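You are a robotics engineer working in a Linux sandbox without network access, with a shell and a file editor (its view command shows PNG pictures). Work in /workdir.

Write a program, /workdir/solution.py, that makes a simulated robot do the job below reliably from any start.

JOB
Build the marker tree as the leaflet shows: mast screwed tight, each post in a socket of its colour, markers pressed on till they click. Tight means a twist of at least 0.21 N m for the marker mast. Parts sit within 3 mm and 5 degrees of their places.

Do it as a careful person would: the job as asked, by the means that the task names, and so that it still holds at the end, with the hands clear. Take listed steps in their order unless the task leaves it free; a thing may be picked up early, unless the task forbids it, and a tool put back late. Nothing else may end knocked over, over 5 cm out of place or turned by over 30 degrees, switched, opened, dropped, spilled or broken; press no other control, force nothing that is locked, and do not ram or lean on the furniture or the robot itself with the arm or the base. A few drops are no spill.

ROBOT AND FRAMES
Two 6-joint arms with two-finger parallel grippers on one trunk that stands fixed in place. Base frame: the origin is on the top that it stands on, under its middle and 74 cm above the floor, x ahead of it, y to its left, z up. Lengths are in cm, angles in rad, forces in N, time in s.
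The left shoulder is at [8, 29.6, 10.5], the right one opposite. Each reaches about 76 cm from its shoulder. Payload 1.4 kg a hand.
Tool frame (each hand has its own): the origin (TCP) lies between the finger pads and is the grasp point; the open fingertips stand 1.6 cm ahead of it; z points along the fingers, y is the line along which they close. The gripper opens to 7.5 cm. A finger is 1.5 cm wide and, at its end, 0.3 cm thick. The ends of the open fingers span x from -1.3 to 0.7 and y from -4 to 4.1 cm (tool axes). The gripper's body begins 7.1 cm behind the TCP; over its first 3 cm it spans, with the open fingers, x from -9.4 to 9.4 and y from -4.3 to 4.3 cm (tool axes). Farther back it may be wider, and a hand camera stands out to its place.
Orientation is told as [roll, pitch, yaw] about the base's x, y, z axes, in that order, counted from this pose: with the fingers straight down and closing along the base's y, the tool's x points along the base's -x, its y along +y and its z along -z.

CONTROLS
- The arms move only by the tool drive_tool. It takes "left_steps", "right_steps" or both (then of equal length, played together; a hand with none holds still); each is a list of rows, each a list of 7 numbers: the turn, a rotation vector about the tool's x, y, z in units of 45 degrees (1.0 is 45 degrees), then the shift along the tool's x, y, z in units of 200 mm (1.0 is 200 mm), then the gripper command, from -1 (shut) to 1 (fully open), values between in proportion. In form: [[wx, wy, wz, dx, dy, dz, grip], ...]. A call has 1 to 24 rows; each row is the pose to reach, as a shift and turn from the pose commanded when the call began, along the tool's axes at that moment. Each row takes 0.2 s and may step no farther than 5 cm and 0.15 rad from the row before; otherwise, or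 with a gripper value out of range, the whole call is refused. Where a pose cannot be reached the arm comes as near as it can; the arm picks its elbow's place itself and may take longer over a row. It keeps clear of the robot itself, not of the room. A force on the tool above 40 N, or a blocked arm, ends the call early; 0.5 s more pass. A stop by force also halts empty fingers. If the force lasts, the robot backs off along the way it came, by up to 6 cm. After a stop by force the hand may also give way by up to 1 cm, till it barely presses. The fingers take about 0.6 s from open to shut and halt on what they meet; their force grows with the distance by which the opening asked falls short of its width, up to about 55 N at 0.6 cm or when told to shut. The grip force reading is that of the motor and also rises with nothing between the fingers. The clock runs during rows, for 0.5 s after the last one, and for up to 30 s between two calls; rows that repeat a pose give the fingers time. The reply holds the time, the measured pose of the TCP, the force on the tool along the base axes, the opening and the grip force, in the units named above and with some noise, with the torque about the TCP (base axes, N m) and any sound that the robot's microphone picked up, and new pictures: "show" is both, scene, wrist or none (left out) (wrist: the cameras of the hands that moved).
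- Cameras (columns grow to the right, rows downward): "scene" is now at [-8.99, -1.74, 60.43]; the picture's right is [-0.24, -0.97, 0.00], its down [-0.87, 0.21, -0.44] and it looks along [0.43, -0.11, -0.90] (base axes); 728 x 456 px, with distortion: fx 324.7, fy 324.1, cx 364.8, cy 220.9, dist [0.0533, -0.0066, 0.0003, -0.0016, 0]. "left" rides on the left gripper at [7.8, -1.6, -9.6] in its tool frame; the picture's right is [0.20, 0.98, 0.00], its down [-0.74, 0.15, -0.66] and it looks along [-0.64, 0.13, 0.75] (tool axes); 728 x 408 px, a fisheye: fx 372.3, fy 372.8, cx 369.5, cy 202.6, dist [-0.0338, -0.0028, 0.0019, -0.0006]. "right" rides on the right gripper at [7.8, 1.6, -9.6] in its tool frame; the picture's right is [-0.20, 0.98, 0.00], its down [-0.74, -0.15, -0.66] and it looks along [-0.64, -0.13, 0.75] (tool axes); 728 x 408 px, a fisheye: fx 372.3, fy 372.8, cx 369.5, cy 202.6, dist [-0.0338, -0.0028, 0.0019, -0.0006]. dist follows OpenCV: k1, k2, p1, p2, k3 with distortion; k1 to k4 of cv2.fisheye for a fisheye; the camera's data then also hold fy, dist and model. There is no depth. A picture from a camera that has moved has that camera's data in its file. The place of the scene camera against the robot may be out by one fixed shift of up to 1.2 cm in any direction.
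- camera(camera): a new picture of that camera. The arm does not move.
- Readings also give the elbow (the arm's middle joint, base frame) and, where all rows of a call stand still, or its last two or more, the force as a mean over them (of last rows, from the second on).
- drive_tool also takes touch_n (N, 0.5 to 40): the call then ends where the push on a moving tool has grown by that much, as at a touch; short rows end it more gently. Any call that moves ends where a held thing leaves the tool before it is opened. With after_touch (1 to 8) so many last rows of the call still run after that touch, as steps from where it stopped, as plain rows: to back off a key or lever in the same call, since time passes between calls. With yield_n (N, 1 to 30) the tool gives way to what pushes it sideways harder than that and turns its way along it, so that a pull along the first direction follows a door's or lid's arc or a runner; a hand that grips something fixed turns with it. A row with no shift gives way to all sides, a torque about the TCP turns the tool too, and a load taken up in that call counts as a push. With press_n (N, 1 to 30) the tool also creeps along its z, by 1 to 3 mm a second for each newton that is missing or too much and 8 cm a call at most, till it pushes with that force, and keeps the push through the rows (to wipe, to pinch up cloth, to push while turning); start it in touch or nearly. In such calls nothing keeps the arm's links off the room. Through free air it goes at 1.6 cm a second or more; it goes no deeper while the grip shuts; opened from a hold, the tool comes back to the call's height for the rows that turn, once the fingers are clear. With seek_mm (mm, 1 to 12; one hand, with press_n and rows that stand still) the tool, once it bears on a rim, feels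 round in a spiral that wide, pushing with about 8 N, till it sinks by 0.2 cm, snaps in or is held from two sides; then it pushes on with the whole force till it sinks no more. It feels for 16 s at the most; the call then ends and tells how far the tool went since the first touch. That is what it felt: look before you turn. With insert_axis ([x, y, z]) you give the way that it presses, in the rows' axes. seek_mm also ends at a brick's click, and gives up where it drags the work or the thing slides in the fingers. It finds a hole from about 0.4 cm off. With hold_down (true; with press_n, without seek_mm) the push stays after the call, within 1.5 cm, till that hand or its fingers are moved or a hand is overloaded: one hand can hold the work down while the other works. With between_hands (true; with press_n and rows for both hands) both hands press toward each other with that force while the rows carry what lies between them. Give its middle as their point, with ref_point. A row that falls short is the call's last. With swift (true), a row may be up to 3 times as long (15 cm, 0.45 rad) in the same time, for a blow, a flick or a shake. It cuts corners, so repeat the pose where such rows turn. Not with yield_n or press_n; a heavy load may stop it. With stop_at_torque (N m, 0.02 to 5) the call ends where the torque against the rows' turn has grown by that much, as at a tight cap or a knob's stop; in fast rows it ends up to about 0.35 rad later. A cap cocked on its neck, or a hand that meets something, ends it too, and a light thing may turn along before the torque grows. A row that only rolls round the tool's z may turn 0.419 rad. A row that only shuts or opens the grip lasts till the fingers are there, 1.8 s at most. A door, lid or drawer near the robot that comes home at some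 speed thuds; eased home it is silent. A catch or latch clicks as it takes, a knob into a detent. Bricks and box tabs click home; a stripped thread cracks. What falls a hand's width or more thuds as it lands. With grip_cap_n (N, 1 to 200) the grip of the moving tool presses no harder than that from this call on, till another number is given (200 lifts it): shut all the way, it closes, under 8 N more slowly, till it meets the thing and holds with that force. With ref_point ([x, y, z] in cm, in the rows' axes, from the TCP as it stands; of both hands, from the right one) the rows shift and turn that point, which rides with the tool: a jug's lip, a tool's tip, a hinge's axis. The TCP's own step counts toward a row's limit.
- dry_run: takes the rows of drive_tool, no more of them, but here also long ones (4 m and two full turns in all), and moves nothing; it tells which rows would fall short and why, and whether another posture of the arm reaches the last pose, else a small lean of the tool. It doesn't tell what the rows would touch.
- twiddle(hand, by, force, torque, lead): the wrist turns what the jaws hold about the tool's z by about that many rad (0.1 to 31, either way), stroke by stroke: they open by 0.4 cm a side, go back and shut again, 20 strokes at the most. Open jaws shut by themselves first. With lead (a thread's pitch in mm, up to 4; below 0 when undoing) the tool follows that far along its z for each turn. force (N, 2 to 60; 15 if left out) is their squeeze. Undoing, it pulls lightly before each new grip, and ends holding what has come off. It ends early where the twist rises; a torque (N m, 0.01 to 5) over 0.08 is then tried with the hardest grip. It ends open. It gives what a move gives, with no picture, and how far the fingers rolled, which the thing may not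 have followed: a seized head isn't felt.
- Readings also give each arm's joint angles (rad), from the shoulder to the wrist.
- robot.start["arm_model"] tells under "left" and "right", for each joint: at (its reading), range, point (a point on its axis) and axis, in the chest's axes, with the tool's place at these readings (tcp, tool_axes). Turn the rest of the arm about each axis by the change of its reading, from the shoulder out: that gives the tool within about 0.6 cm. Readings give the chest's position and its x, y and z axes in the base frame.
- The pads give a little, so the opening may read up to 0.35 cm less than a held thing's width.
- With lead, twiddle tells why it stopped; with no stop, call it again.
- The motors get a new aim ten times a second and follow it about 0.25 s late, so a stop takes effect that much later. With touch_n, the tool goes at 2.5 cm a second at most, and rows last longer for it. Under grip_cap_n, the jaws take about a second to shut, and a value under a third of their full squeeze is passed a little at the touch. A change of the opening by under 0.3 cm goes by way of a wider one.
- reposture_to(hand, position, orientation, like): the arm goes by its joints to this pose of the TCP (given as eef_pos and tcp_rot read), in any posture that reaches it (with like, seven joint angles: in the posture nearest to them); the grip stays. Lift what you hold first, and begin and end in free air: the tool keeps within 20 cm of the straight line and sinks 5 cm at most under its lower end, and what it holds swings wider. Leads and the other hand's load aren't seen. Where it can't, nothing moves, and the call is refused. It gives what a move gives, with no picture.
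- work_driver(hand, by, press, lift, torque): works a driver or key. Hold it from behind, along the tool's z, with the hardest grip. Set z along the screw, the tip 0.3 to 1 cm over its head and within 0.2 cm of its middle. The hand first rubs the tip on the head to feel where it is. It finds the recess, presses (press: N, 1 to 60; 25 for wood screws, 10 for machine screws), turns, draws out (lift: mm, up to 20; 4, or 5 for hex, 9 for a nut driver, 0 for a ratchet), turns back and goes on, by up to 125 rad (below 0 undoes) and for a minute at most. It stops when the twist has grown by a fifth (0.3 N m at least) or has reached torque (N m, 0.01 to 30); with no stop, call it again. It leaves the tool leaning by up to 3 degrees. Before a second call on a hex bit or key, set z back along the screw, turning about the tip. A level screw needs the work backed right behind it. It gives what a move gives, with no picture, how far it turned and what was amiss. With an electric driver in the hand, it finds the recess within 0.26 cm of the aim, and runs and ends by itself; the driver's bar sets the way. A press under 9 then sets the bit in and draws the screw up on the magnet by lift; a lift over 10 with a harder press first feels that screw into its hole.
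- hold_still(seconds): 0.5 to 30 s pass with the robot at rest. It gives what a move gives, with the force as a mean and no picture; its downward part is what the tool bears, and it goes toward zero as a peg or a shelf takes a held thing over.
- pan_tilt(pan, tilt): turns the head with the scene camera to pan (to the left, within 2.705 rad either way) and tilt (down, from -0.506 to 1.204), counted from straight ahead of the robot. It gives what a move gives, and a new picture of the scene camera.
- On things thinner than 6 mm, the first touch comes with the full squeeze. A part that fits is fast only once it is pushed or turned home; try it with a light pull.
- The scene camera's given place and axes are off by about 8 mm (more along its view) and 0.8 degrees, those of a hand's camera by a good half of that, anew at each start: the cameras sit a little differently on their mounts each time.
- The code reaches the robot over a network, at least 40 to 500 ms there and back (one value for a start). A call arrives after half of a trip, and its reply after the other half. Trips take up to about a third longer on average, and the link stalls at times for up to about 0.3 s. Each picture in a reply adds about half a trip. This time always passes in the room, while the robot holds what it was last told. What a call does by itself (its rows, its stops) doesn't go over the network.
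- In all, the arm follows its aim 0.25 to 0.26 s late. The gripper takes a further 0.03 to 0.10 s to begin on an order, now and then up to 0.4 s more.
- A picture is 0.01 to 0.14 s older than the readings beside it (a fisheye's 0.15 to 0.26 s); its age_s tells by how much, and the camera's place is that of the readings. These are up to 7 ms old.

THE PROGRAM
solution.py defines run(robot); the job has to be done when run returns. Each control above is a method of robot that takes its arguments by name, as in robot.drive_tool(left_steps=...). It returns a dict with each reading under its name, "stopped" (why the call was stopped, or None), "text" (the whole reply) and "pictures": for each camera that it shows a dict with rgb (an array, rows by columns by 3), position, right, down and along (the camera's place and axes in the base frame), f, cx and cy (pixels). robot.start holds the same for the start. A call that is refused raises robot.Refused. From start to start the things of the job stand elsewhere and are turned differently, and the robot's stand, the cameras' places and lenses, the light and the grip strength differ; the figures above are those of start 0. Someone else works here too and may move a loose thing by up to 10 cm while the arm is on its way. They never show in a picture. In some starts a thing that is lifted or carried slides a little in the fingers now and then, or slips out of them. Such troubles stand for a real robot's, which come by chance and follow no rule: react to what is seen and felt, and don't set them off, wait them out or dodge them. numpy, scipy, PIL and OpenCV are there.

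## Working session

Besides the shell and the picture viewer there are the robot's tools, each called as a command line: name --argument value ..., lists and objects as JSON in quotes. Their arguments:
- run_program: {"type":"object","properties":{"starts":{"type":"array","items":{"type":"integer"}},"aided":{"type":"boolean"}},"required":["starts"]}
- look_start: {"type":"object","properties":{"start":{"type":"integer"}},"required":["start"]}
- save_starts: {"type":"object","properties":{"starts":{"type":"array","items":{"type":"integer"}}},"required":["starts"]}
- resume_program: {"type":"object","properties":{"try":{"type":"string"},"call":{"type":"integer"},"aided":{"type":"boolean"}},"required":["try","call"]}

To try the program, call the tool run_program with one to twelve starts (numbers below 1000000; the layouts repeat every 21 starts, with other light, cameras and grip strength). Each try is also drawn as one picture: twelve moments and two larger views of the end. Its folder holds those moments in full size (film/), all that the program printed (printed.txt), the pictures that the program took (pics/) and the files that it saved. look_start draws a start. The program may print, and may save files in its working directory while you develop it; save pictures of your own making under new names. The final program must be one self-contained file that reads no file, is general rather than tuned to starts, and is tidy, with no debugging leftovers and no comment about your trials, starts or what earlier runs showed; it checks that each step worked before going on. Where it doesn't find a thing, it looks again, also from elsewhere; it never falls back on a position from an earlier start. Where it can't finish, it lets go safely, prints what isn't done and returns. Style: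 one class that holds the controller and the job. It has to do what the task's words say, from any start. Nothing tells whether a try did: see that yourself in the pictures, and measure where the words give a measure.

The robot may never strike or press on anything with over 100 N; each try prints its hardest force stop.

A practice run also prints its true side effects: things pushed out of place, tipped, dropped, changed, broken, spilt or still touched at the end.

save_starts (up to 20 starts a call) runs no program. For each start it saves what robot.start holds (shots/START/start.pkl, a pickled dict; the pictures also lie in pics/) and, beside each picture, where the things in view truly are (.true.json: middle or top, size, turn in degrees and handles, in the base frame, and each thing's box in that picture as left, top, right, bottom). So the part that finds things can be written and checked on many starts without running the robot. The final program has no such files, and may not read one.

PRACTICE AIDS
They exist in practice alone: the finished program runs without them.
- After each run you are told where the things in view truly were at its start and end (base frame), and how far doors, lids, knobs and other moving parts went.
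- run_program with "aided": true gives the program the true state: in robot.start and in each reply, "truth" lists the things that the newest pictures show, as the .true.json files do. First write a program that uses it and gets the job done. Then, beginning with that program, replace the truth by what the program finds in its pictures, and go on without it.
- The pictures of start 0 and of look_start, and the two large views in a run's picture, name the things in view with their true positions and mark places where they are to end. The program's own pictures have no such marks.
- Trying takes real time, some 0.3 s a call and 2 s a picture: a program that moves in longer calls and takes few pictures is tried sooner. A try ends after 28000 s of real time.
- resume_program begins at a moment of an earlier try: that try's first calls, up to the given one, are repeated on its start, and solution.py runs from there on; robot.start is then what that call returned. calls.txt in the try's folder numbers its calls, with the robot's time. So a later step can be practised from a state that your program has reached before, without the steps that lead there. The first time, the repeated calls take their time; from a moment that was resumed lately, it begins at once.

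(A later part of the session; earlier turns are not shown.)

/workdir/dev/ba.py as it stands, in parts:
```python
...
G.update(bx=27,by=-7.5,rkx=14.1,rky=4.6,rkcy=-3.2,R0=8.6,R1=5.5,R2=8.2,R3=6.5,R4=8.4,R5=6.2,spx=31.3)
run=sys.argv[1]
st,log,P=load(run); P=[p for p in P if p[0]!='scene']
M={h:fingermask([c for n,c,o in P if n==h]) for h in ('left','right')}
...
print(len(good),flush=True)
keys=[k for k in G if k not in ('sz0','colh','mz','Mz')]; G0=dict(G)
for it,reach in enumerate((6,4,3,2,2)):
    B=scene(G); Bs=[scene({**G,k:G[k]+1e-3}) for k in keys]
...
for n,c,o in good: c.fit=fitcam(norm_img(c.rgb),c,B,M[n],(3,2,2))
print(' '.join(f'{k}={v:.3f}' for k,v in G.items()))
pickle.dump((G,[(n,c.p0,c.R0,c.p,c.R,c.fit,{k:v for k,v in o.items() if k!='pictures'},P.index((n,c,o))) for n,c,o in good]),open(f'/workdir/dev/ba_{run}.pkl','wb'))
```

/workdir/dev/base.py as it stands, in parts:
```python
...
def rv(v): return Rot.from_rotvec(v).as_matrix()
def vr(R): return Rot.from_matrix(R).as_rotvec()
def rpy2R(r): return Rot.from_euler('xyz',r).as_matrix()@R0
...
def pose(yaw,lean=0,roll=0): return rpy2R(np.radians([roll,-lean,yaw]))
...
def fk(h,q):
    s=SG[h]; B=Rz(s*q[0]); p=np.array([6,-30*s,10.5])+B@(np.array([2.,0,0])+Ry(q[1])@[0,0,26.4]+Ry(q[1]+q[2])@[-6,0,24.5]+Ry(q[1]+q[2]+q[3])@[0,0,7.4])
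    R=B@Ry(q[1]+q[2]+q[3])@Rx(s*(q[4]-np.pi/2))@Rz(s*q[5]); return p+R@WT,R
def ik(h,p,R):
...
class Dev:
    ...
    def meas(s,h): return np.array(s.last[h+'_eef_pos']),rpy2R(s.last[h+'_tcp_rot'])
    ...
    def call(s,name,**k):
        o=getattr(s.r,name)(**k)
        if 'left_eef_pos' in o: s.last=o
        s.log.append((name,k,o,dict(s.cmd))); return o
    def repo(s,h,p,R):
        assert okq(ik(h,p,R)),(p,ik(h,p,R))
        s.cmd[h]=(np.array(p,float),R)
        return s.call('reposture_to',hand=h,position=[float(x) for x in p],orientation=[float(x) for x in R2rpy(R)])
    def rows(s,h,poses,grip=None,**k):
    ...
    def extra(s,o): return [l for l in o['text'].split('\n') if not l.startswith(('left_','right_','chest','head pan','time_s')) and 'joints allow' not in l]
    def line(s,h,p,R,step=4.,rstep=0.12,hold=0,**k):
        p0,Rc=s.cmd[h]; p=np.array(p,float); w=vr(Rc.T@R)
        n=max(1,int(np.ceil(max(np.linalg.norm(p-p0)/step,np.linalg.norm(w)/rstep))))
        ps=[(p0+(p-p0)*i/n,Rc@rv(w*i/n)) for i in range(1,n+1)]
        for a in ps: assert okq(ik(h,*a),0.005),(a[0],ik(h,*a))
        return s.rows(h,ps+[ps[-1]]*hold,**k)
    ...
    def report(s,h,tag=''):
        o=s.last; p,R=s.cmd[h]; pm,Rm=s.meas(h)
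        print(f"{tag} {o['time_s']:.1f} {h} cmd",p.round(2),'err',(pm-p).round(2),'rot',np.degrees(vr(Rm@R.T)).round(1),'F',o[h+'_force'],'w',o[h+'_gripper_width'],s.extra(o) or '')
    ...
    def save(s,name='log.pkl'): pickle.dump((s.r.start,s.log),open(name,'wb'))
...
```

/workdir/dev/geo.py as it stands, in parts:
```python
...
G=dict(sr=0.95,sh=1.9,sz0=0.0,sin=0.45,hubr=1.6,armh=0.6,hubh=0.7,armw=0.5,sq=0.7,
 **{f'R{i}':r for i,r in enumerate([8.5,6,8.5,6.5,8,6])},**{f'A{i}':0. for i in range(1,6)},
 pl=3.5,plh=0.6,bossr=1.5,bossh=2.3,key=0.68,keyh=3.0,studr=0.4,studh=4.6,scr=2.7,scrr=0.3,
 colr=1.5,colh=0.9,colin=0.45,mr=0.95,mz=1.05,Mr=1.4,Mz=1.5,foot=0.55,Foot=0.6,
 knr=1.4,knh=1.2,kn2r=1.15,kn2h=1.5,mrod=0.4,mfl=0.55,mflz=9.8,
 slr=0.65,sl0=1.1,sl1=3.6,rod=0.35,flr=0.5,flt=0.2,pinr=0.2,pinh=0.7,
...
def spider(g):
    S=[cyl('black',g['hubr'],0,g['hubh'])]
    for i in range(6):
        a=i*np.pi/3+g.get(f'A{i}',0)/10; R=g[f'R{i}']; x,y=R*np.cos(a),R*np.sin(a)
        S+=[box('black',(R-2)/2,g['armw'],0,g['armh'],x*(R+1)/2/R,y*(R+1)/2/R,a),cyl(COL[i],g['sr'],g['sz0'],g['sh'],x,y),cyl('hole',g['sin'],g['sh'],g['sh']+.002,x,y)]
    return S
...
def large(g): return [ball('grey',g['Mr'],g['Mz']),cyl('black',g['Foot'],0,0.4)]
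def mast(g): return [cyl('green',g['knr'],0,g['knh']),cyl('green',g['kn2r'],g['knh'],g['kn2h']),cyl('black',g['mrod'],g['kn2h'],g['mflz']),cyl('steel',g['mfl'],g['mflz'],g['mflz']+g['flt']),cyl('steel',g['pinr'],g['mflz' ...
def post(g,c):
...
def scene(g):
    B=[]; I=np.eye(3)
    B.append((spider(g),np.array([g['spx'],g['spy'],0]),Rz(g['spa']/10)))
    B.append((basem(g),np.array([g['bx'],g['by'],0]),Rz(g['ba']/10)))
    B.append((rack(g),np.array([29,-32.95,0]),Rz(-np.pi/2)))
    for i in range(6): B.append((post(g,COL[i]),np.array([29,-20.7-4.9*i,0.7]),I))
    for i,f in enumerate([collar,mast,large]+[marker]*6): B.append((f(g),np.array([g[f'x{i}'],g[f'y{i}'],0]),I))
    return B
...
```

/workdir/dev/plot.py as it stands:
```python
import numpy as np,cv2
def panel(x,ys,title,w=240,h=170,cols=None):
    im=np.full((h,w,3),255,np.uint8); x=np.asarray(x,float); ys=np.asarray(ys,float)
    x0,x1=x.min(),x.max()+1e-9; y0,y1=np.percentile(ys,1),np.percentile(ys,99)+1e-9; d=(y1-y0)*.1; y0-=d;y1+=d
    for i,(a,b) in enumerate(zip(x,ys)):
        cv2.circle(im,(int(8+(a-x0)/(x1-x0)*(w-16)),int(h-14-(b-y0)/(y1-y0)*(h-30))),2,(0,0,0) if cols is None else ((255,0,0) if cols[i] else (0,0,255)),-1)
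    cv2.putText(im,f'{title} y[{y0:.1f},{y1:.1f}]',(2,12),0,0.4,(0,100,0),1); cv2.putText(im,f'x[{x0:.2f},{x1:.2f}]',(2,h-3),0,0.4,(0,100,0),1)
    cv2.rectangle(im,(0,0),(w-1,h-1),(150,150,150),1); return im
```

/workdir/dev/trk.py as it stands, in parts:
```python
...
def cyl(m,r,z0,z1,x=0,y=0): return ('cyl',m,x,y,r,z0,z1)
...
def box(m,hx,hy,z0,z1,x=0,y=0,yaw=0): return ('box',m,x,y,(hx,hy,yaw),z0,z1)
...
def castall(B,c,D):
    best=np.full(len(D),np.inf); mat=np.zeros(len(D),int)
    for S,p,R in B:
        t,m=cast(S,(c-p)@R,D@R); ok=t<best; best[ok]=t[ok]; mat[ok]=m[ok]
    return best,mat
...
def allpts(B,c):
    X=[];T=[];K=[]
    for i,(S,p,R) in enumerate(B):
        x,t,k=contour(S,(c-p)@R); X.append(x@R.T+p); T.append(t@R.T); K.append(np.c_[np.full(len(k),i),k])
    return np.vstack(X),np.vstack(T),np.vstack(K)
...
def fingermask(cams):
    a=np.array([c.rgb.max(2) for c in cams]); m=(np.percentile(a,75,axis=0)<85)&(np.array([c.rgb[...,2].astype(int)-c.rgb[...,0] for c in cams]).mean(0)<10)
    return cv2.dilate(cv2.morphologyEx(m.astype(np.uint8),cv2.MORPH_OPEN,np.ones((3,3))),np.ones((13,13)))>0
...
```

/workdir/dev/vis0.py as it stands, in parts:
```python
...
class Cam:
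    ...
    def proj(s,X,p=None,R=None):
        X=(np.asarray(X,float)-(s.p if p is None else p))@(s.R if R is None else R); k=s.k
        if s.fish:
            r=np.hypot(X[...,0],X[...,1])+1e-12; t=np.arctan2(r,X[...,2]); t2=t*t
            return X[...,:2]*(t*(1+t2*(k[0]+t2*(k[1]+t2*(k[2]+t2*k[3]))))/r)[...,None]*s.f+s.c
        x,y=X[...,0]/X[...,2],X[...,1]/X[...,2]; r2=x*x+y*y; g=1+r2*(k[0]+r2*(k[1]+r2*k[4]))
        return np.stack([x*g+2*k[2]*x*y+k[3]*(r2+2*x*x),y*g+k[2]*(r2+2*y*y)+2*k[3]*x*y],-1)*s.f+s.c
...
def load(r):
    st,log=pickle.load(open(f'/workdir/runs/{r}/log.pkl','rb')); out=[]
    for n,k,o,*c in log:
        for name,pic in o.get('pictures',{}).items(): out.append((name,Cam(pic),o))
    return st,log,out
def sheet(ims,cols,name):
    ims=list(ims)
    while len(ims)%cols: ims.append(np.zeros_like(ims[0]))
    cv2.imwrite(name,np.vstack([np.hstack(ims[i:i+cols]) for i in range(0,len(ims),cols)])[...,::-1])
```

View /workdir/dev/a.png

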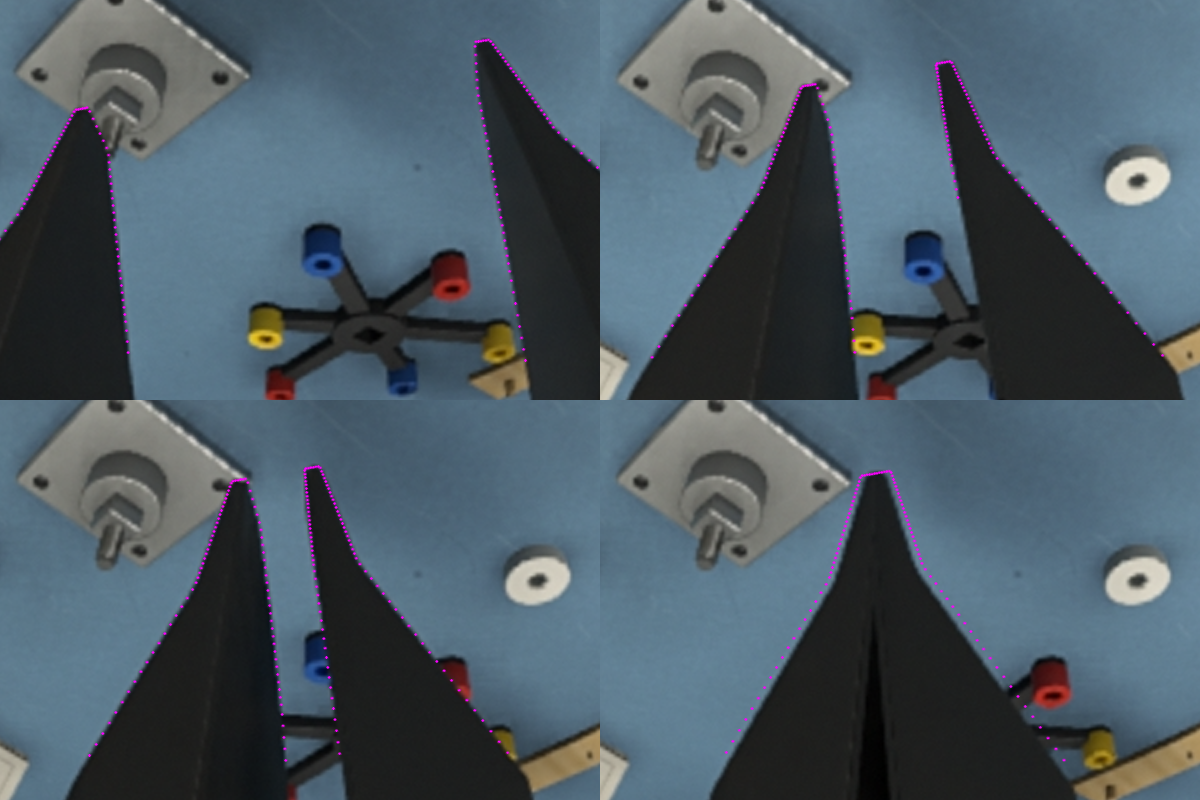

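```bash
cd /workdir/dev; cat > chk.py <<'E'
from geo import *
G_,D=pickle.load(open('ba_005_start1.pkl','rb')); st,log,P=load('005_start1'); G.update(G_)
G.update(hubr=1.8,hubh=0.8,armh=0.8,armw=0.6,knr=1.38,knh=1.25,kn2r=1.2,kn2h=1.6,bossr=1.6,bossh=2.3,key=0.7,keyh=3.1,studr=0.4,studh=5.1,pl=3.5,plh=0.8,scr=2.6)
B=scene(G)
def wire(c,b,ctr,half,size=360):
    z=ctr-c.p; Dd=np.linalg.norm(z); z/=Dd; x=np.cross(z,[0,0,1.]); x/=np.linalg.norm(x); y=np.cross(z,x); F=size/2/half*Dd
    u,v=np.meshgrid(np.arange(size)-size/2,np.arange(size)-size/2); uv=c.proj(c.p+u[...,None]*x+v[...,None]*y+F*z).astype(np.float32)
    im=cv2.remap(c.rgb,uv[...,0],uv[...,1],cv2.INTER_CUBIC); im=(255*(im/255)**0.75).astype(np.uint8)
    X,T,K=allpts([b],c.p); d=X-c.p; n=np.linalg.norm(d,axis=1); t,m=castall([b],c.p,d/n[:,None])
    for q in d[t>n-0.1]: cv2.circle(im,(int(16*(size/2+F*(q@x)/(q@z))),int(16*(size/2+F*(q@y)/(q@z)))),16,(255,0,255),-1,cv2.LINE_AA,4)
    return im
def best(ctr,lo,hi):
    L=[]
    for h,p0,R0_,p,R,fit,o,i in D:
        c=P[i][1]; c.p,c.R=p,R; d=ctr-p; el=np.degrees(np.arccos(-d[2]/np.linalg.norm(d))); u=c.proj(ctr)
        if lo<el<hi and 40<u[1]<300 and 60<u[0]<660 and (u[1]<130 or 330<u[0]<430 or abs(u[0]-365)>230) and fit['inl']>.8: L.append((np.linalg.norm(d),i))
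    return P[min(L)[1]][1]
ims=[]
for bi,z,half,rs in ((0,0.8,3,[(0,25),(40,70)]),(1,2.5,3.5,[(25,45),(48,80)]),(10,0.8,2,[(25,45),(48,80)]),(9,0.5,2,[(20,45)]),(11,1,2,[(45,80)])):
    for lo,hi in rs:
        ctr=B[bi][1]+[0,0,z]; ims.append(wire(best(ctr,lo,hi),B[bi],ctr,half))
for bi,z,half,rs in ((4,2.2,2,[(35,70)]),(4,9,1.2,[(35,80)])):
    ctr=B[bi][1]+[0,0,z]; ims.append(wire(best(ctr,*rs[0]),B[bi],ctr,half))
for lo,hi in ((0,30),(40,70)):
    ctr=B[0][1]+B[0][2]@[8.38,0,1]; ims.append(wire(best(ctr,lo,hi),B[0],ctr,1.7))
sheet(ims,4,'a.png')
E
python3 chk.py
```

```text
(no output)
```

View /workdir/dev/a.png

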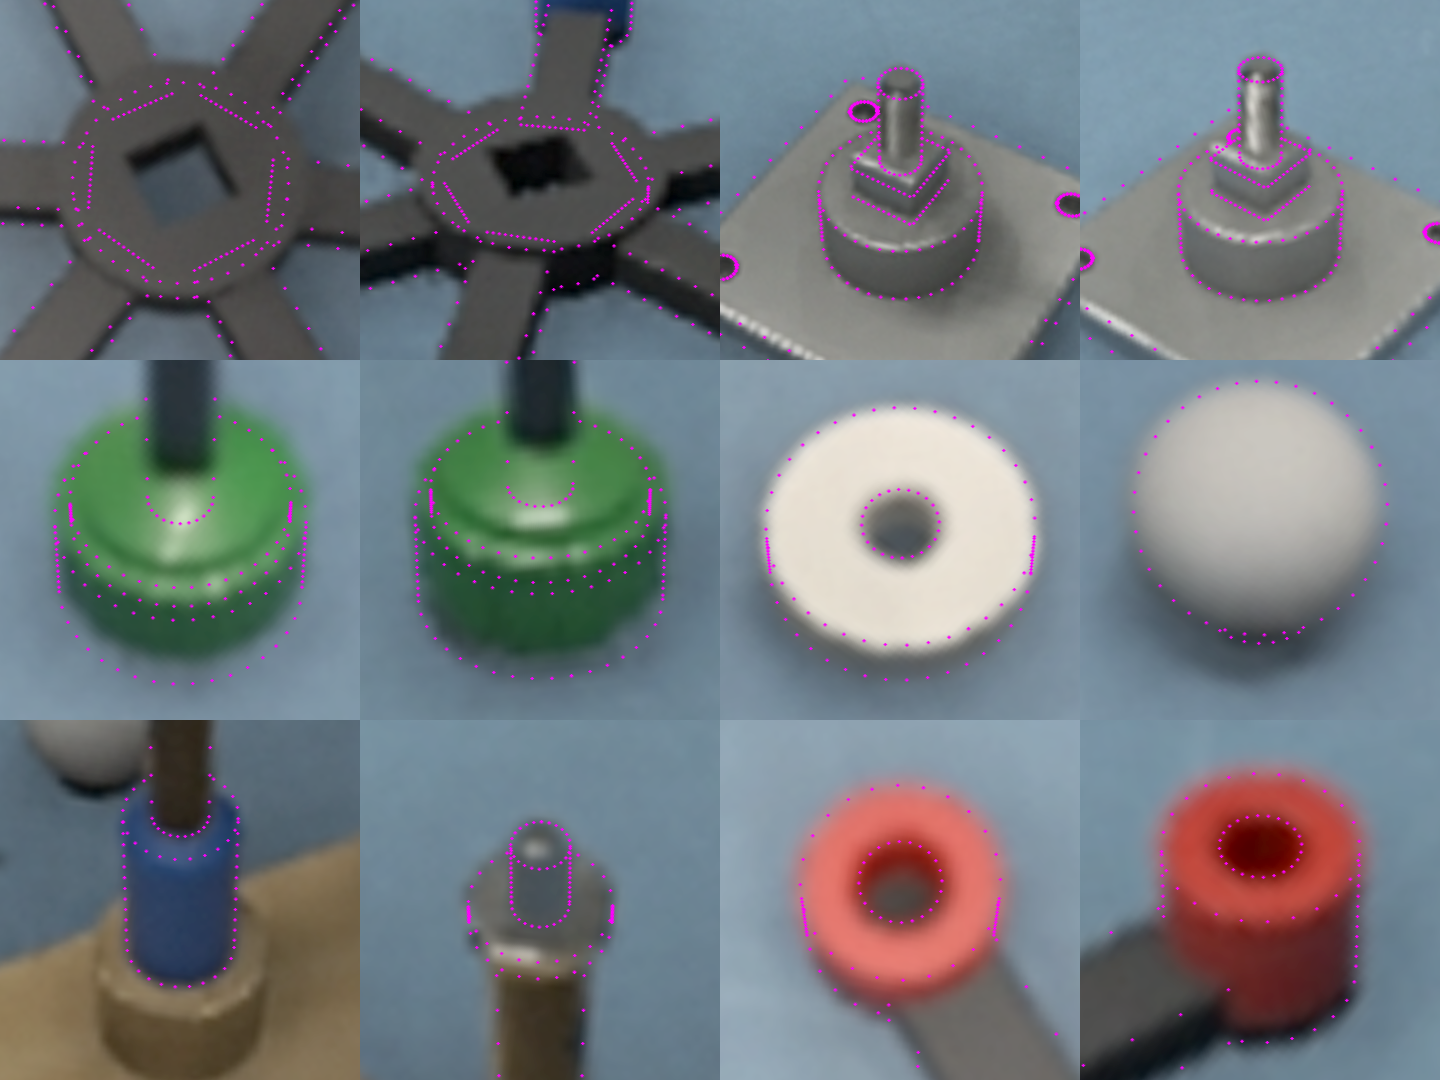

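```bash
cd /workdir/dev; python3 - <<'E'
s=open('geo.py').read()
s=s.replace("def mast(g): return [cyl('green',g['knr'],0,g['knh'])","def mast(g): return [cyl('green',g['kn0r'],0,g['kn0']),cyl('green',g['knr'],g['kn0'],g['knh'])")
s=s.replace("box('black',(R-2)/2,g['armw'],0,g['armh'],x*(R+1)/2/R,y*(R+1)/2/R,a),","box('black',(R-2)/2,g['armw'],0,g['armh'],x*(R+1)/2/R,y*(R+1)/2/R,a),cyl('black',g['sr0'],0,g['sz0'],x,y),")
s=s.replace("cyl('black',g['mrod'],g['kn2h']","cyl('black',g['mrod'],g['kn2h']")
s+="G.update(kn0r=0.9,kn0=0.3,sr0=0.9)\n"
open('geo.py','w').write(s)
s=open('ba.py').read()
s=s.replace("run=sys.argv[1]","run=sys.argv[1]\nG.update(pickle.load(open('ba_005_start1.pkl','rb'))[0]); G.update(hubr=2.0,hubh=1.0,armh=0.8,sz0=0.3,knr=1.38,knh=1.65,kn2r=1.15,kn2h=2.0,bossr=1.6,bossh=2.3,key=0.7,keyh=3.1,kn0r=0.9,kn0=0.3,sr0=0.9)")
s=s.replace("not in ('sz0','colh','mz','Mz')","not in ('bossr','bossh','key','keyh')").replace("(6,4,3,2,2)","(3,2,2,2,2)").replace("ba_{run}.pkl","bb_{run}.pkl")
s=s.replace("print(' '.join(f'{k}={v:.3f}' for k,v in G.items()))","print(' '.join(f'{k}={v:.3f}' for k,v in G.items() if k[0] not in 'xy'))")
open('ba.py','w').write(s)
E
export OMP_NUM_THREADS=1 OPENBLAS_NUM_THREADS=1; (python3 ba.py 005_start1 > o1.txt 2>&1 & python3 ba.py 005_start22 > o2.txt 2>&1; wait); tail -n2 o1.txt o2.txt
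python3 - <<'E'
import sys; sys.path.insert(0,'/workdir/dev')
from geo import *
G_,D=pickle.load(open('bb_005_start1.pkl','rb')); st,log,P=load('005_start1')
# top view mosaic on the table plane and the leaflet's place
acc=[]
xs,ys=np.meshgrid(np.arange(70,-10,-0.1),np.arange(45,-60,-0.1),indexing='ij'); X=np.stack([xs,ys,0*xs+0.3],-1)
M={h:fingermask([c for n,c,o in P if n==h]) for h in ('left','right')}
best=np.zeros(xs.shape); out=np.zeros(xs.shape+(3,),np.uint8)
for h,p0,R0_,p,R,fit,o,i in D:
    if fit['inl']<.8: continue
    c=P[i][1]; c.p,c.R=p,R; uv=c.proj(X).astype(np.float32); d=X-p; w=1/np.linalg.norm(d,axis=-1)**3*p[2]
    ok=cv2.remap((~M[h]).astype(np.uint8),uv[...,0],uv[...,1],cv2.INTER_NEAREST)>0; ok&=(np.linalg.norm(uv-c.c,axis=-1)<350)&(w>best)&(uv[...,1]<330)
    out[ok]=cv2.remap(c.rgb,uv[...,0],uv[...,1],cv2.INTER_LINEAR)[ok]; best[ok]=w[ok]
for x in range(-10,71,10): cv2.line(out,(0,(70-x)*10),(1050,(70-x)*10),(255,255,0),1); cv2.putText(out,str(x),(0,(70-x)*10+12),0,.4,(255,255,0))
for y in range(-60,46,10): cv2.line(out,((45-y)*10,0),((45-y)*10,800),(255,255,0),1); cv2.putText(out,str(y),((45-y)*10,12),0,.4,(255,255,0))
cv2.imwrite('a.png',out[...,::-1])
E
```

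```text
==> o1.txt <==
4 0.9131820670696957 0.7397260273972602 0.009888349008258813
sr=0.926 sh=1.796 sz0=0.362 sin=0.389 hubr=2.102 armh=0.803 hubh=1.114 armw=0.581 sq=0.700 R0=8.374 R1=5.992 R2=7.812 R3=6.626 R4=8.012 R5=5.779 A1=0.377 A2=-0.321 A3=0.525 A4=-0.375 A5=0.305 pl=3.458 plh=0.777 bossr=1.600 bossh=2.300 key=0.700 keyh=3.100 studr=0.366 studh=5.128 scr=2.601 scrr=0.307 colr=1.494 colh=0.819 colin=0.421 mr=0.955 mz=1.073 Mr=1.397 Mz=1.556 foot=0.567 Foot=0.599 knr=1.373 knh=1.634 kn2r=0.750 kn2h=2.390 mrod=0.356 mfl=0.468 mflz=9.794 slr=0.613 sl0=1.424 sl1=3.692 rod=0.304 flr=0.482 flt=0.189 pinr=0.197 pinh=0.723 rkx=13.886 rky=4.673 rkcy=-2.998 rkcx=0.059 rkh=0.581 cupr=0.987 cuph=2.039 spx=31.524 spy=12.953 spa=1.602 bx=26.805 by=-7.460 ba=0.000 kn0r=1.027 kn0=0.469 sr0=0.919

==> o2.txt <==
4 0.896224669715348 0.3626373626373626 0.005731116738645375
sr=0.932 sh=1.801 sz0=0.373 sin=0.398 hubr=2.103 armh=0.815 hubh=1.125 armw=0.583 sq=0.700 R0=8.378 R1=5.995 R2=7.812 R3=6.627 R4=8.013 R5=5.783 A1=0.372 A2=-0.324 A3=0.524 A4=-0.375 A5=0.310 pl=3.452 plh=0.788 bossr=1.600 bossh=2.300 key=0.700 keyh=3.100 studr=0.367 studh=5.135 scr=2.600 scrr=0.312 colr=1.496 colh=0.827 colin=0.420 mr=0.952 mz=1.085 Mr=1.397 Mz=1.563 foot=0.567 Foot=0.598 knr=1.377 knh=1.651 kn2r=0.760 kn2h=2.397 mrod=0.363 mfl=0.471 mflz=9.802 slr=0.618 sl0=1.422 sl1=3.689 rod=0.309 flr=0.483 flt=0.190 pinr=0.198 pinh=0.713 rkx=13.884 rky=4.672 rkcy=-3.000 rkcx=0.056 rkh=0.587 cupr=0.992 cuph=2.043 spx=31.522 spy=12.950 spa=1.603 bx=26.806 by=-7.463 ba=-0.001 kn0r=1.017 kn0=0.476 sr0=0.926
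```

View /workdir/dev/a.png

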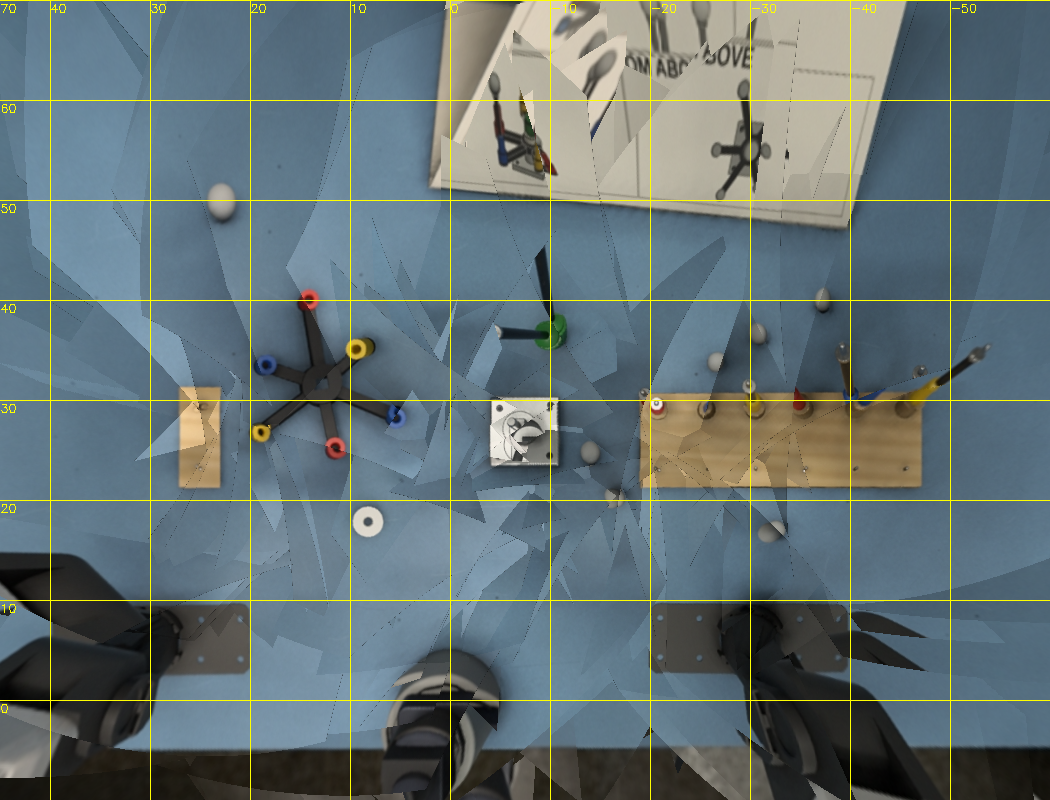

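```bash
cd /workdir/dev; cat >> base.py <<'E'
def jac(h,q):
    p,R=fk(h,q); J=np.zeros((6,6))
    for j in range(6):
        p2,R2=fk(h,q+np.eye(6)[j]*1e-5); J[:3,j]=(p2-p)/1e-3; J[3:,j]=vr(R2@R.T)/1e-5
    return J
E
python3 - <<'E'
from vis0 import *
from plot import *
ims=[]
for r in ('005_start1','005_start22'):
  st,log=pickle.load(open(f'/workdir/runs/{r}/log.pkl','rb'))
  for h in ('right',):
    T=[];E=[]
    for n,k,o,c in log[2:-1]:
        q=ik(h,o[h+'_eef_pos'],rpy2R(o[h+'_tcp_rot'])); T.append(jac(h,q).T@np.r_[o[h+'_force'],o[h+'_torque']]); E.append(q-ik(h,*c[h]))
    T=np.array(T);E=np.array(E)
    ims+=[panel(E[:,j],T[:,j],f'tau{j+1}') for j in range(6)]
    print(r,h,[(round(np.polyfit(E[:,j],T[:,j],1)[0],1),round(T[:,j].std(),2)) for j in range(6)])
sheet(ims,6,'a.png')
st,log=pickle.load(open(f'/workdir/runs/004_start1/log.pkl','rb'))
for i in (13,15,20,22):
    o=log[i][2]; h='right'; q=ik(h,o[h+'_eef_pos'],rpy2R(o[h+'_tcp_rot'])); print(q,jac(h,q).T@np.r_[o[h+'_force'],o[h+'_torque']])
for i,j,dp in ((13,15,[-2,0,-12]),(20,22,[-7,12,0])):
    a,b=log[i][2],log[j][2]; qc=ik(h,np.array(a[h+'_eef_pos'])+dp,pose(0)); q=ik(h,b[h+'_eef_pos'],rpy2R(b[h+'_tcp_rot'])); t=jac(h,q).T@np.r_[b[h+'_force'],b[h+'_torque']]; print(q-qc,t,t/(q-qc))
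E
```

```text
005_start1 right [(np.float64(8.4), np.float64(0.17)), (np.float64(-19.0), np.float64(0.27)), (np.float64(58.4), np.float64(0.69)), (np.float64(-11.7), np.float64(0.44)), (np.float64(-5.6), np.float64(0.11)), (np.float64(1.9), np.float64(0.07))]
005_start22 right [(np.float64(10.4), np.float64(0.16)), (np.float64(-21.0), np.float64(0.25)), (np.float64(66.4), np.float64(0.63)), (np.float64(-22.6), np.float64(0.38)), (np.float64(-1.7), np.float64(0.09)), (np.float64(6.5), np.float64(0.05))]
[0.634 0.343 1.454 1.359 1.552 0.631] [-0.197 -0.113  0.551  0.685  0.168 -0.159]
[0.673 0.341 1.824 0.877 1.596 0.668] [-0.071 -4.815 -4.568 -1.123  0.319  0.105]
[0.042 0.152 1.935 1.075 1.585 0.044] [ 0.052 -0.316 -1.893 -1.503  0.019  0.129]
[0.452 0.007 2.053 1.092 1.932 0.465] [-5.329 -0.922 -1.421 -0.275  3.977 -0.6  ]
[-0.005 -0.031 -0.079  0.01   0.025 -0.01 ] [-0.071 -4.815 -4.568 -1.123  0.319  0.105] [  14.441  155.417   57.868 -110.442   12.555  -10.351]
[-0.067  0.006 -0.041  0.046  0.361 -0.054] [-5.329 -0.922 -1.421 -0.275  3.977 -0.6  ] [  79.651 -156.71    34.342   -6.037   11.009   11.101]
```

View /workdir/dev/a.png

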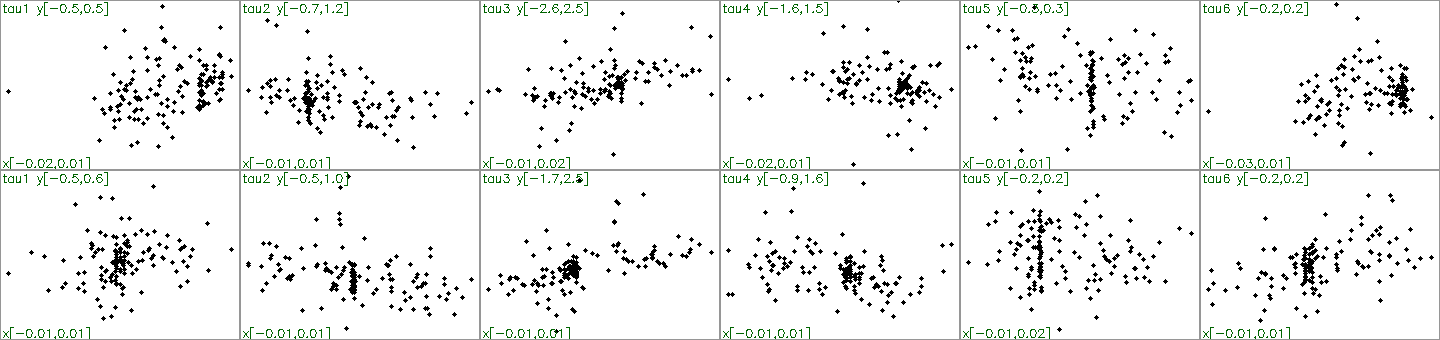

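```bash
cd /workdir; cat > dev/e4.py <<'E'
def run(robot):
    d=Dev(robot); h='left'; rng=np.random.default_rng(0)
    def err():
        q=d.q(h); qc=ik(h,*d.cmd[h]); return q-qc
    try:
        for lean,yaw in ((12,0),(30,50)):
            d.repo(h,[35,36,10],pose(yaw,lean)); d.line(h,[35,36,3.5],pose(yaw,lean),grip=-1,hold=3)
            for z in (2.5,2,1.5,1,0.5,0,-0.5,-1,-1.5,-0.5,0.5,1.5,2.5,3.5):
                o=d.line(h,[35,36,z],pose(yaw,lean),hold=3); q=d.q(h)
                print('A',lean,z,d.meas(h)[0],(err()*1000).round(0),o[h+'_force'],o[h+'_torque'],(jac(h,q).T@np.r_[o[h+'_force'],o[h+'_torque']]).round(2))
            o=d.line(h,[35,36,0.5],pose(yaw,lean),step=0.3,touch_n=3); print(d.meas(h)[0],o[h+'_force'],d.extra(o))
            R=d.cmd[h][1]
            o=d.rows(h,[d.cmd[h]]*10,press_n=10,insert_axis=[float(x) for x in R.T@[0,0,-1]]); print(d.meas(h)[0],o[h+'_force'],d.extra(o),o['time_s'])
            o=d.call('hold_still',seconds=1); print(d.meas(h)[0],o[h+'_force'])
            d.line(h,d.cmd[h][0]+[0,0,6],R); d.report(h)
        d.repo(h,[33,30,10],pose(0,12))
        for mode in ('ramp','slow','dither','dither2','long'):
            E=[]
            for i in range(10):
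                p=np.array([32,30,8])+rng.uniform(-4,4,3)*[1,1,.3]; R=pose(rng.uniform(-30,30),12); q=ik(h,p,R)
                p0,Rc=d.cmd[h]; w=vr(Rc.T@R); ps=[(p0+(p+[0,0,2]-p0)*k/9,Rc@rv(w*k/9)) for k in range(1,10)]
                if mode=='ramp': ps+=[(p,R)]*2
                if mode=='slow': ps+=[(p+[0,0,2*k/14],R) for k in range(13,-1,-1)]
                if mode=='long': ps+=[(p,R)]*14
                if mode=='dither': ps+=[(p,R)]+[fk(h,q+a*np.array([1,1,-1,1,1,1])) for a in 0.02*(-1)**np.arange(12)*np.linspace(1,0,12)]
                if mode=='dither2': ps+=[(p,R)]+[fk(h,q+a*np.array([1,1,-1,1,1,1])) for a in 0.014*np.array([1,1,-1,-1]*3+[1,1])*np.linspace(1,0,14)]
                d.rows(h,ps); E.append(np.r_[(d.meas(h)[0]-p)*10,err()*1000])
            print(mode,np.mean(E,0).round(1),np.std(E,0).round(1))
    finally:
        d.save()
E
cat dev/base.py dev/e4.py > solution.py
```

```text
(no output)
```

run_program --starts '[1]'

```text
start 1: the program ran to its end; ended at 321 s after 91 calls; force stops 0; side effects: none; picture: runs/007_start1/film.png
truly, at the start (base frame, cm): marker spider middle [32.4, 13.1, 1.0], turned 9.0 degrees; clamp collar middle [17.9, 8.2, 0.5], turned -151.0 degrees; red post middle [29.0, -20.7, 3.5], turned -90.0 degrees; blue post middle [29.0, -40.3, 5.6], turned -90.0 degrees; yellow post middle [29.0, -30.5, 4.5], turned -90.0 degrees; red post middle [29.0, -35.4, 3.5], turned -90.0 degrees; blue post middle [29.0, -25.6, 5.6], turned -90.0 degrees; yellow post middle [29.0, -45.2, 4.5], turned -90.0 degrees; marker mast middle [36.5, -10.3, 5.4], turned 9.0 degrees; small marker middle [20.3, -16.5, 1.0], turned 153.0 degrees; small marker middle [36.3, -30.9, 1.0], turned -54.0 degrees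; small marker middle [33.6, -26.5, 1.0], turned -51.0 degrees; small marker middle [39.5, -37.3, 1.0], turned 15.0 degrees; small marker middle [24.3, -14.1, 1.0], turned 96.0 degrees; small marker middle [16.9, -32.5, 1.0], turned -55.0 degrees; large marker middle [48.9, 22.8, 1.5], turned 44.0 degrees
truly, at the end (base frame, cm): marker spider middle [32.4, 13.1, 1.0], turned 9.0 degrees; clamp collar middle [17.9, 8.2, 0.5], turned -151.0 degrees; red post middle [29.0, -20.7, 3.5], turned -90.0 degrees; blue post middle [29.0, -40.3, 5.6], turned -90.0 degrees; yellow post middle [29.0, -30.5, 4.5], turned -90.0 degrees; red post middle [29.0, -35.4, 3.5], turned -90.0 degrees; blue post middle [29.0, -25.6, 5.6], turned -90.0 degrees; yellow post middle [29.0, -45.2, 4.5], turned -90.0 degrees; marker mast middle [36.5, -10.3, 5.4], turned 9.0 degrees; small marker middle [20.3, -16.5, 1.0], turned 153.0 degrees; small marker middle [36.3, -30.9, 1.0], turned -54.0 degrees; small marker middle [33.6, -26.5, 1.0], turned -51.0 degrees; small marker middle [39.5, -37.3, 1.0], turned 15.0 degrees; small marker middle [24.3, -14.1, 1.0], turned 96.0 degrees; small marker middle [16.9, -32.5, 1.0], turned -55.0 degrees; large marker middle [48.9, 22.8, 1.5], turned 44.0 degrees
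-0. -32. -29.  61.  -2.   0.] [-2.7, -0.5, 12.4] [-0.18, 0.22, -0.02] [ 0.   -2.93 -2.38  0.13  0.2  -0.12]
A 30 0.5 [34.88 36.    2.29] [ -1. -43. -39.  80.  -1.  -4.] [-4.0, -2.5, 17.8] [-0.23, 0.3, 0.03] [ 0.45 -4.2  -3.33  0.23  0.05 -0.08]
A 30 0 [34.85 36.    2.25] [  3. -62. -39.  91.   5.  -4.] [-6.6, -1.9, 20.2] [-0.21, 0.3, 0.01] [ 0.14 -4.64 -3.17  0.63  0.32 -0.2 ]
A 30 -0.5 [34.85 36.01  2.18] [  3. -72. -49. 111.   5.  -8.] [-7.8, -3.7, 25.0] [-0.21, 0.33, 0.0] [ 0.6  -5.8  -4.04  0.68  0.2  -0.21]
A 30 -1 [34.77 35.98  1.89] [  3. -77. -56. 130.   4.  -8.] [-8.2, -3.2, 28.0] [-0.28, 0.38, 0.02] [ 0.41 -6.48 -4.62  0.68  0.33 -0.23]
A 30 -1.5 [34.77 35.98  1.84] [  5. -89. -65. 150.   7.  -8.] [-9.8, -4.4, 32.7] [-0.31, 0.47, 0.0] [ 0.68 -7.52 -5.26  0.88  0.3  -0.29]
A 30 -0.5 [34.82 36.    2.07] [  3. -71. -46. 107.   5.  -8.] [-7.7, -2.4, 24.9] [-0.2, 0.36, -0.02] [ 0.25 -5.74 -4.03  0.67  0.41 -0.28]
A 30 0.5 [34.82 35.99  2.28] [  5. -54. -24.  64.   9.  -8.] [-8.2, -2.5, 15.6] [-0.07, 0.21, 0.01] [ 0.22 -3.35 -1.39  1.19  0.26 -0.25]
A 30 1.5 [34.87 35.98  2.35] [  7. -30.  -5.  24.  10.  -6.] [-5.9, -1.0, 5.7] [0.01, 0.01, -0.01] [-0.05 -1.06  0.42  1.04  0.18 -0.19]
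A 30 2.5 [34.95 36.02  2.75] [  3. -11.   2.   3.   6.  -2.] [-2.8, -0.3, 0.7] [0.04, 0.01, -0.03] [-0.05  0.03  0.76  0.62  0.08 -0.13]
A 30 3.5 [34.82 36.02  3.27] [ 2.  5.  3.  1.  5. -1.] [-0.3, -0.9, -1.3] [0.06, -0.02, -0.03] [ 0.27  0.36  0.48  0.14 -0.14 -0.02]
   !! ["stopped in row 3 (left hand): the force on the tool changed by as much as was asked; the commanded pose now lies on the row's line, as far along as the tool got"]
[34.96 35.93  3.25] [-1.4, -0.5, -0.8] ["stopped in row 3 (left hand): the force on the tool changed by as much as was asked; the commanded pose now lies on the row's line, as far along as the tool got"]
[35.05 35.96  2.35] [-3.7, -3.4, 11.4] [] 65.5
[35.05 35.93  2.35] [-1.1, -1.0, 10.3]
 68.8 left cmd [34.96 35.93  9.25] err [-0.09  0.02 -2.32] rot [-0.3 -0.1  0.1] F [-6.1, 1.7, -2.4] w 0.0 
ramp [-0.1 -0.1  2.3  0.5 -3.9 -5.1  6.7 -0.  -1.5] [0.9 0.9 0.8 2.7 4.8 5.4 3.8 4.9 4.8]
slow [-0.  -0.1  1.7 -0.8 -3.6 -3.6  4.6 -2.5 -2. ] [0.5 0.6 0.5 2.  2.6 2.8 2.  2.6 2.1]
dither [-0.3 -0.  -0.5 -0.8 -0.1  2.  -1.  -1.1 -0.2] [0.5 0.3 0.5 1.7 2.4 2.  2.3 1.4 1.8]
dither2 [-0.1 -0.1 -0.4  0.3  0.1  1.6 -1.3 -0.7 -1.3] [0.4 0.3 0.2 1.7 1.8 2.  1.4 2.3 1.4]
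long [ 0.2  0.5  1.4 -1.3 -4.1 -1.4  1.2  0.4 -1. ] [1.  0.8 0.9 4.7 4.5 3.8 3.2 5.9 5.7]
```

```bash
cd /workdir; cat runs/007_start1/printed.txt | cut -c1-330 | head -34
```

```text
A 12 2.5 [34.91 35.99  2.86] [  1. -10.  -4.  12.   2.   1.] [-0.9, 0.2, 0.6] [-0.02, 0.06, 0.03] [-0.14 -0.04  0.2   0.26  0.06  0.02]
A 12 2 [34.99 36.01  2.32] [ 0. -9. -4.  8.  1.  0.] [0.2, 0.8, 0.4] [0.03, 0.01, 0.04] [-0.26 -0.14 -0.21 -0.09  0.16 -0.  ]
A 12 1.5 [34.95 35.96  1.91] [  2. -10.  -6.  14.   2.   0.] [0.0, 0.2, 2.6] [-0.02, 0.0, -0.02] [-0.04 -0.72 -0.63 -0.02  0.01 -0.02]
A 12 1 [34.95 35.96  1.86] [  2. -18. -16.  32.   2.   0.] [-0.6, 0.5, 6.3] [-0.07, 0.12, 0.0] [-0.18 -1.56 -1.19  0.21  0.07 -0.01]
A 12 0.5 [34.95 35.99  1.83] [  1. -26. -27.  52.   1.  -1.] [0.9, 1.4, 11.1] [-0.08, 0.22, 0.0] [-0.35 -2.93 -2.8  -0.13  0.19 -0.05]
A 12 0 [34.95 36.    1.79] [  1. -35. -38.  71.   1.  -1.] [0.7, 0.3, 14.0] [-0.08, 0.3, -0.06] [ 0.02 -3.61 -3.27  0.03  0.02 -0.06]
A 12 -0.5 [34.98 35.97  1.75] [  2. -43. -48.  90.   2.  -0.] [-0.5, 1.0, 17.6] [-0.1, 0.34, -0.01] [-0.31 -4.48 -3.71  0.3   0.18 -0.03]
A 12 -1 [34.98 35.98  1.71] [  1. -54. -56. 106.   1.  -1.] [-0.5, -0.1, 21.3] [-0.16, 0.41, -0.03] [ 0.03 -5.4  -4.44  0.39 -0.04  0.01]
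A 12 -1.5 [34.94 36.01  1.64] [  1. -69. -57. 118.   2.  -1.] [-1.4, 0.9, 24.3] [-0.1, 0.43, -0.05] [-0.29 -6.15 -4.92  0.51  0.22 -0.07]
A 12 -0.5 [34.94 35.98  1.74] [  2. -51. -39.  80.   2.  -0.] [-3.1, 0.4, 16.6] [-0.08, 0.23, 0.0] [-0.3  -4.07 -2.68  0.81  0.17 -0.  ]
A 12 0.5 [34.95 35.95  1.8 ] [  3. -32. -19.  42.   2.   1.] [-3.4, -0.3, 9.2] [-0.04, 0.05, -0.03] [-0.09 -2.18 -0.96  0.8   0.05 -0.01]
A 12 1.5 [34.93 35.95  1.9 ] [  2. -17.   3.   5.   2.  -0.] [-3.8, -0.9, 1.7] [-0.01, -0.04, 0.0] [ 0.03 -0.17  0.91  0.9  -0.04  0.04]
A 12 2.5 [35.04 35.96  2.52] [ 2. -1.  0. -1.  2.  1.] [-1.5, -0.7, -0.4] [0.03, -0.01, 0.01] [ 0.1   0.22  0.63  0.38 -0.04  0.03]
A 12 3.5 [34.91 35.95  3.15] [ 2. 10.  3. -3.  2. -0.] [-0.4, 0.1, -0.5] [0.02, -0.02, 0.01] [-0.06  0.14  0.22  0.07  0.05  0.  ]
   !! ["stopped in row 3 (left hand): the force on the tool changed by as much as was asked; the commanded pose now lies on the row's line, as far along as the tool got"]
[34.92 36.05  3.02] [-1.1, -0.2, 0.2] ["stopped in row 3 (left hand): the force on the tool changed by as much as was asked; the commanded pose now lies on the row's line, as far along as the tool got"]
[35.11 36.07  1.86] [-0.5, 0.9, 10.3] [] 30.9
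[35.1  36.07  1.86] [0.7, -0.1, 9.8]
 34.1 left cmd [34.92 36.05  9.02] err [-0.02 -0.15 -2.62] rot [-0.  -0.2 -0.2] F [-0.9, -0.3, -1.4] w 0.0 
A 30 2.5 [34.87 35.89  2.83] [  0. -12.  -4.  17.  -5.   2.] [-0.8, 0.2, -0.5] [-0.02, 0.06, -0.03] [-0.07  0.26  0.47  0.27  0.02 -0.07]
A 30 2 [34.89 35.93  2.41] [ -0. -14.  -5.  18.  -4.   1.] [-1.6, -0.4, 4.0] [-0.08, -0.03, 0.01] [ 0.01 -0.98 -0.61  0.12  0.02  0.  ]
A 30 1.5 [34.89 35.9   2.37] [  1. -23. -17.  39.  -3.   2.] [-2.7, -0.4, 8.1] [-0.14, 0.07, -0.01] [-0.03 -1.91 -1.3   0.23  0.11 -0.07]
A 30 1 [34.89 35.95  2.33] [ -0. -32. -29.  61.  -2.   0.] [-2.7, -0.5, 12.4] [-0.18, 0.22, -0.02] [ 0.   -2.93 -2.38  0.13  0.2  -0.12]
A 30 0.5 [34.88 36.    2.29] [ -1. -43. -39.  80.  -1.  -4.] [-4.0, -2.5, 17.8] [-0.23, 0.3, 0.03] [ 0.45 -4.2  -3.33  0.23  0.05 -0.08]
A 30 0 [34.85 36.    2.25] [  3. -62. -39.  91.   5.  -4.] [-6.6, -1.9, 20.2] [-0.21, 0.3, 0.01] [ 0.14 -4.64 -3.17  0.63  0.32 -0.2 ]
A 30 -0.5 [34.85 36.01  2.18] [  3. -72. -49. 111.   5.  -8.] [-7.8, -3.7, 25.0] [-0.21, 0.33, 0.0] [ 0.6  -5.8  -4.04  0.68  0.2  -0.21]
A 30 -1 [34.77 35.98  1.89] [  3. -77. -56. 130.   4.  -8.] [-8.2, -3.2, 28.0] [-0.28, 0.38, 0.02] [ 0.41 -6.48 -4.62  0.68  0.33 -0.23]
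A 30 -1.5 [34.77 35.98  1.84] [  5. -89. -65. 150.   7.  -8.] [-9.8, -4.4, 32.7] [-0.31, 0.47, 0.0] [ 0.68 -7.52 -5.26  0.88  0.3  -0.29]
A 30 -0.5 [34.82 36.    2.07] [  3. -71. -46. 107.   5.  -8.] [-7.7, -2.4, 24.9] [-0.2, 0.36, -0.02] [ 0.25 -5.74 -4.03  0.67  0.41 -0.28]
A 30 0.5 [34.82 35.99  2.28] [  5. -54. -24.  64.   9.  -8.] [-8.2, -2.5, 15.6] [-0.07, 0.21, 0.01] [ 0.22 -3.35 -1.39  1.19  0.26 -0.25]
A 30 1.5 [34.87 35.98  2.35] [  7. -30.  -5.  24.  10.  -6.] [-5.9, -1.0, 5.7] [0.01, 0.01, -0.01] [-0.05 -1.06  0.42  1.04  0.18 -0.19]
A 30 2.5 [34.95 36.02  2.75] [  3. -11.   2.   3.   6.  -2.] [-2.8, -0.3, 0.7] [0.04, 0.01, -0.03] [-0.05  0.03  0.76  0.62  0.08 -0.13]
A 30 3.5 [34.82 36.02  3.27] [ 2.  5.  3.  1.  5. -1.] [-0.3, -0.9, -1.3] [0.06, -0.02, -0.03] [ 0.27  0.36  0.48  0.14 -0.14 -0.02]
   !! ["stopped in row 3 (left hand): the force on the tool changed by as much as was asked; the commanded pose now lies on the row's line, as far along as the tool got"]
```

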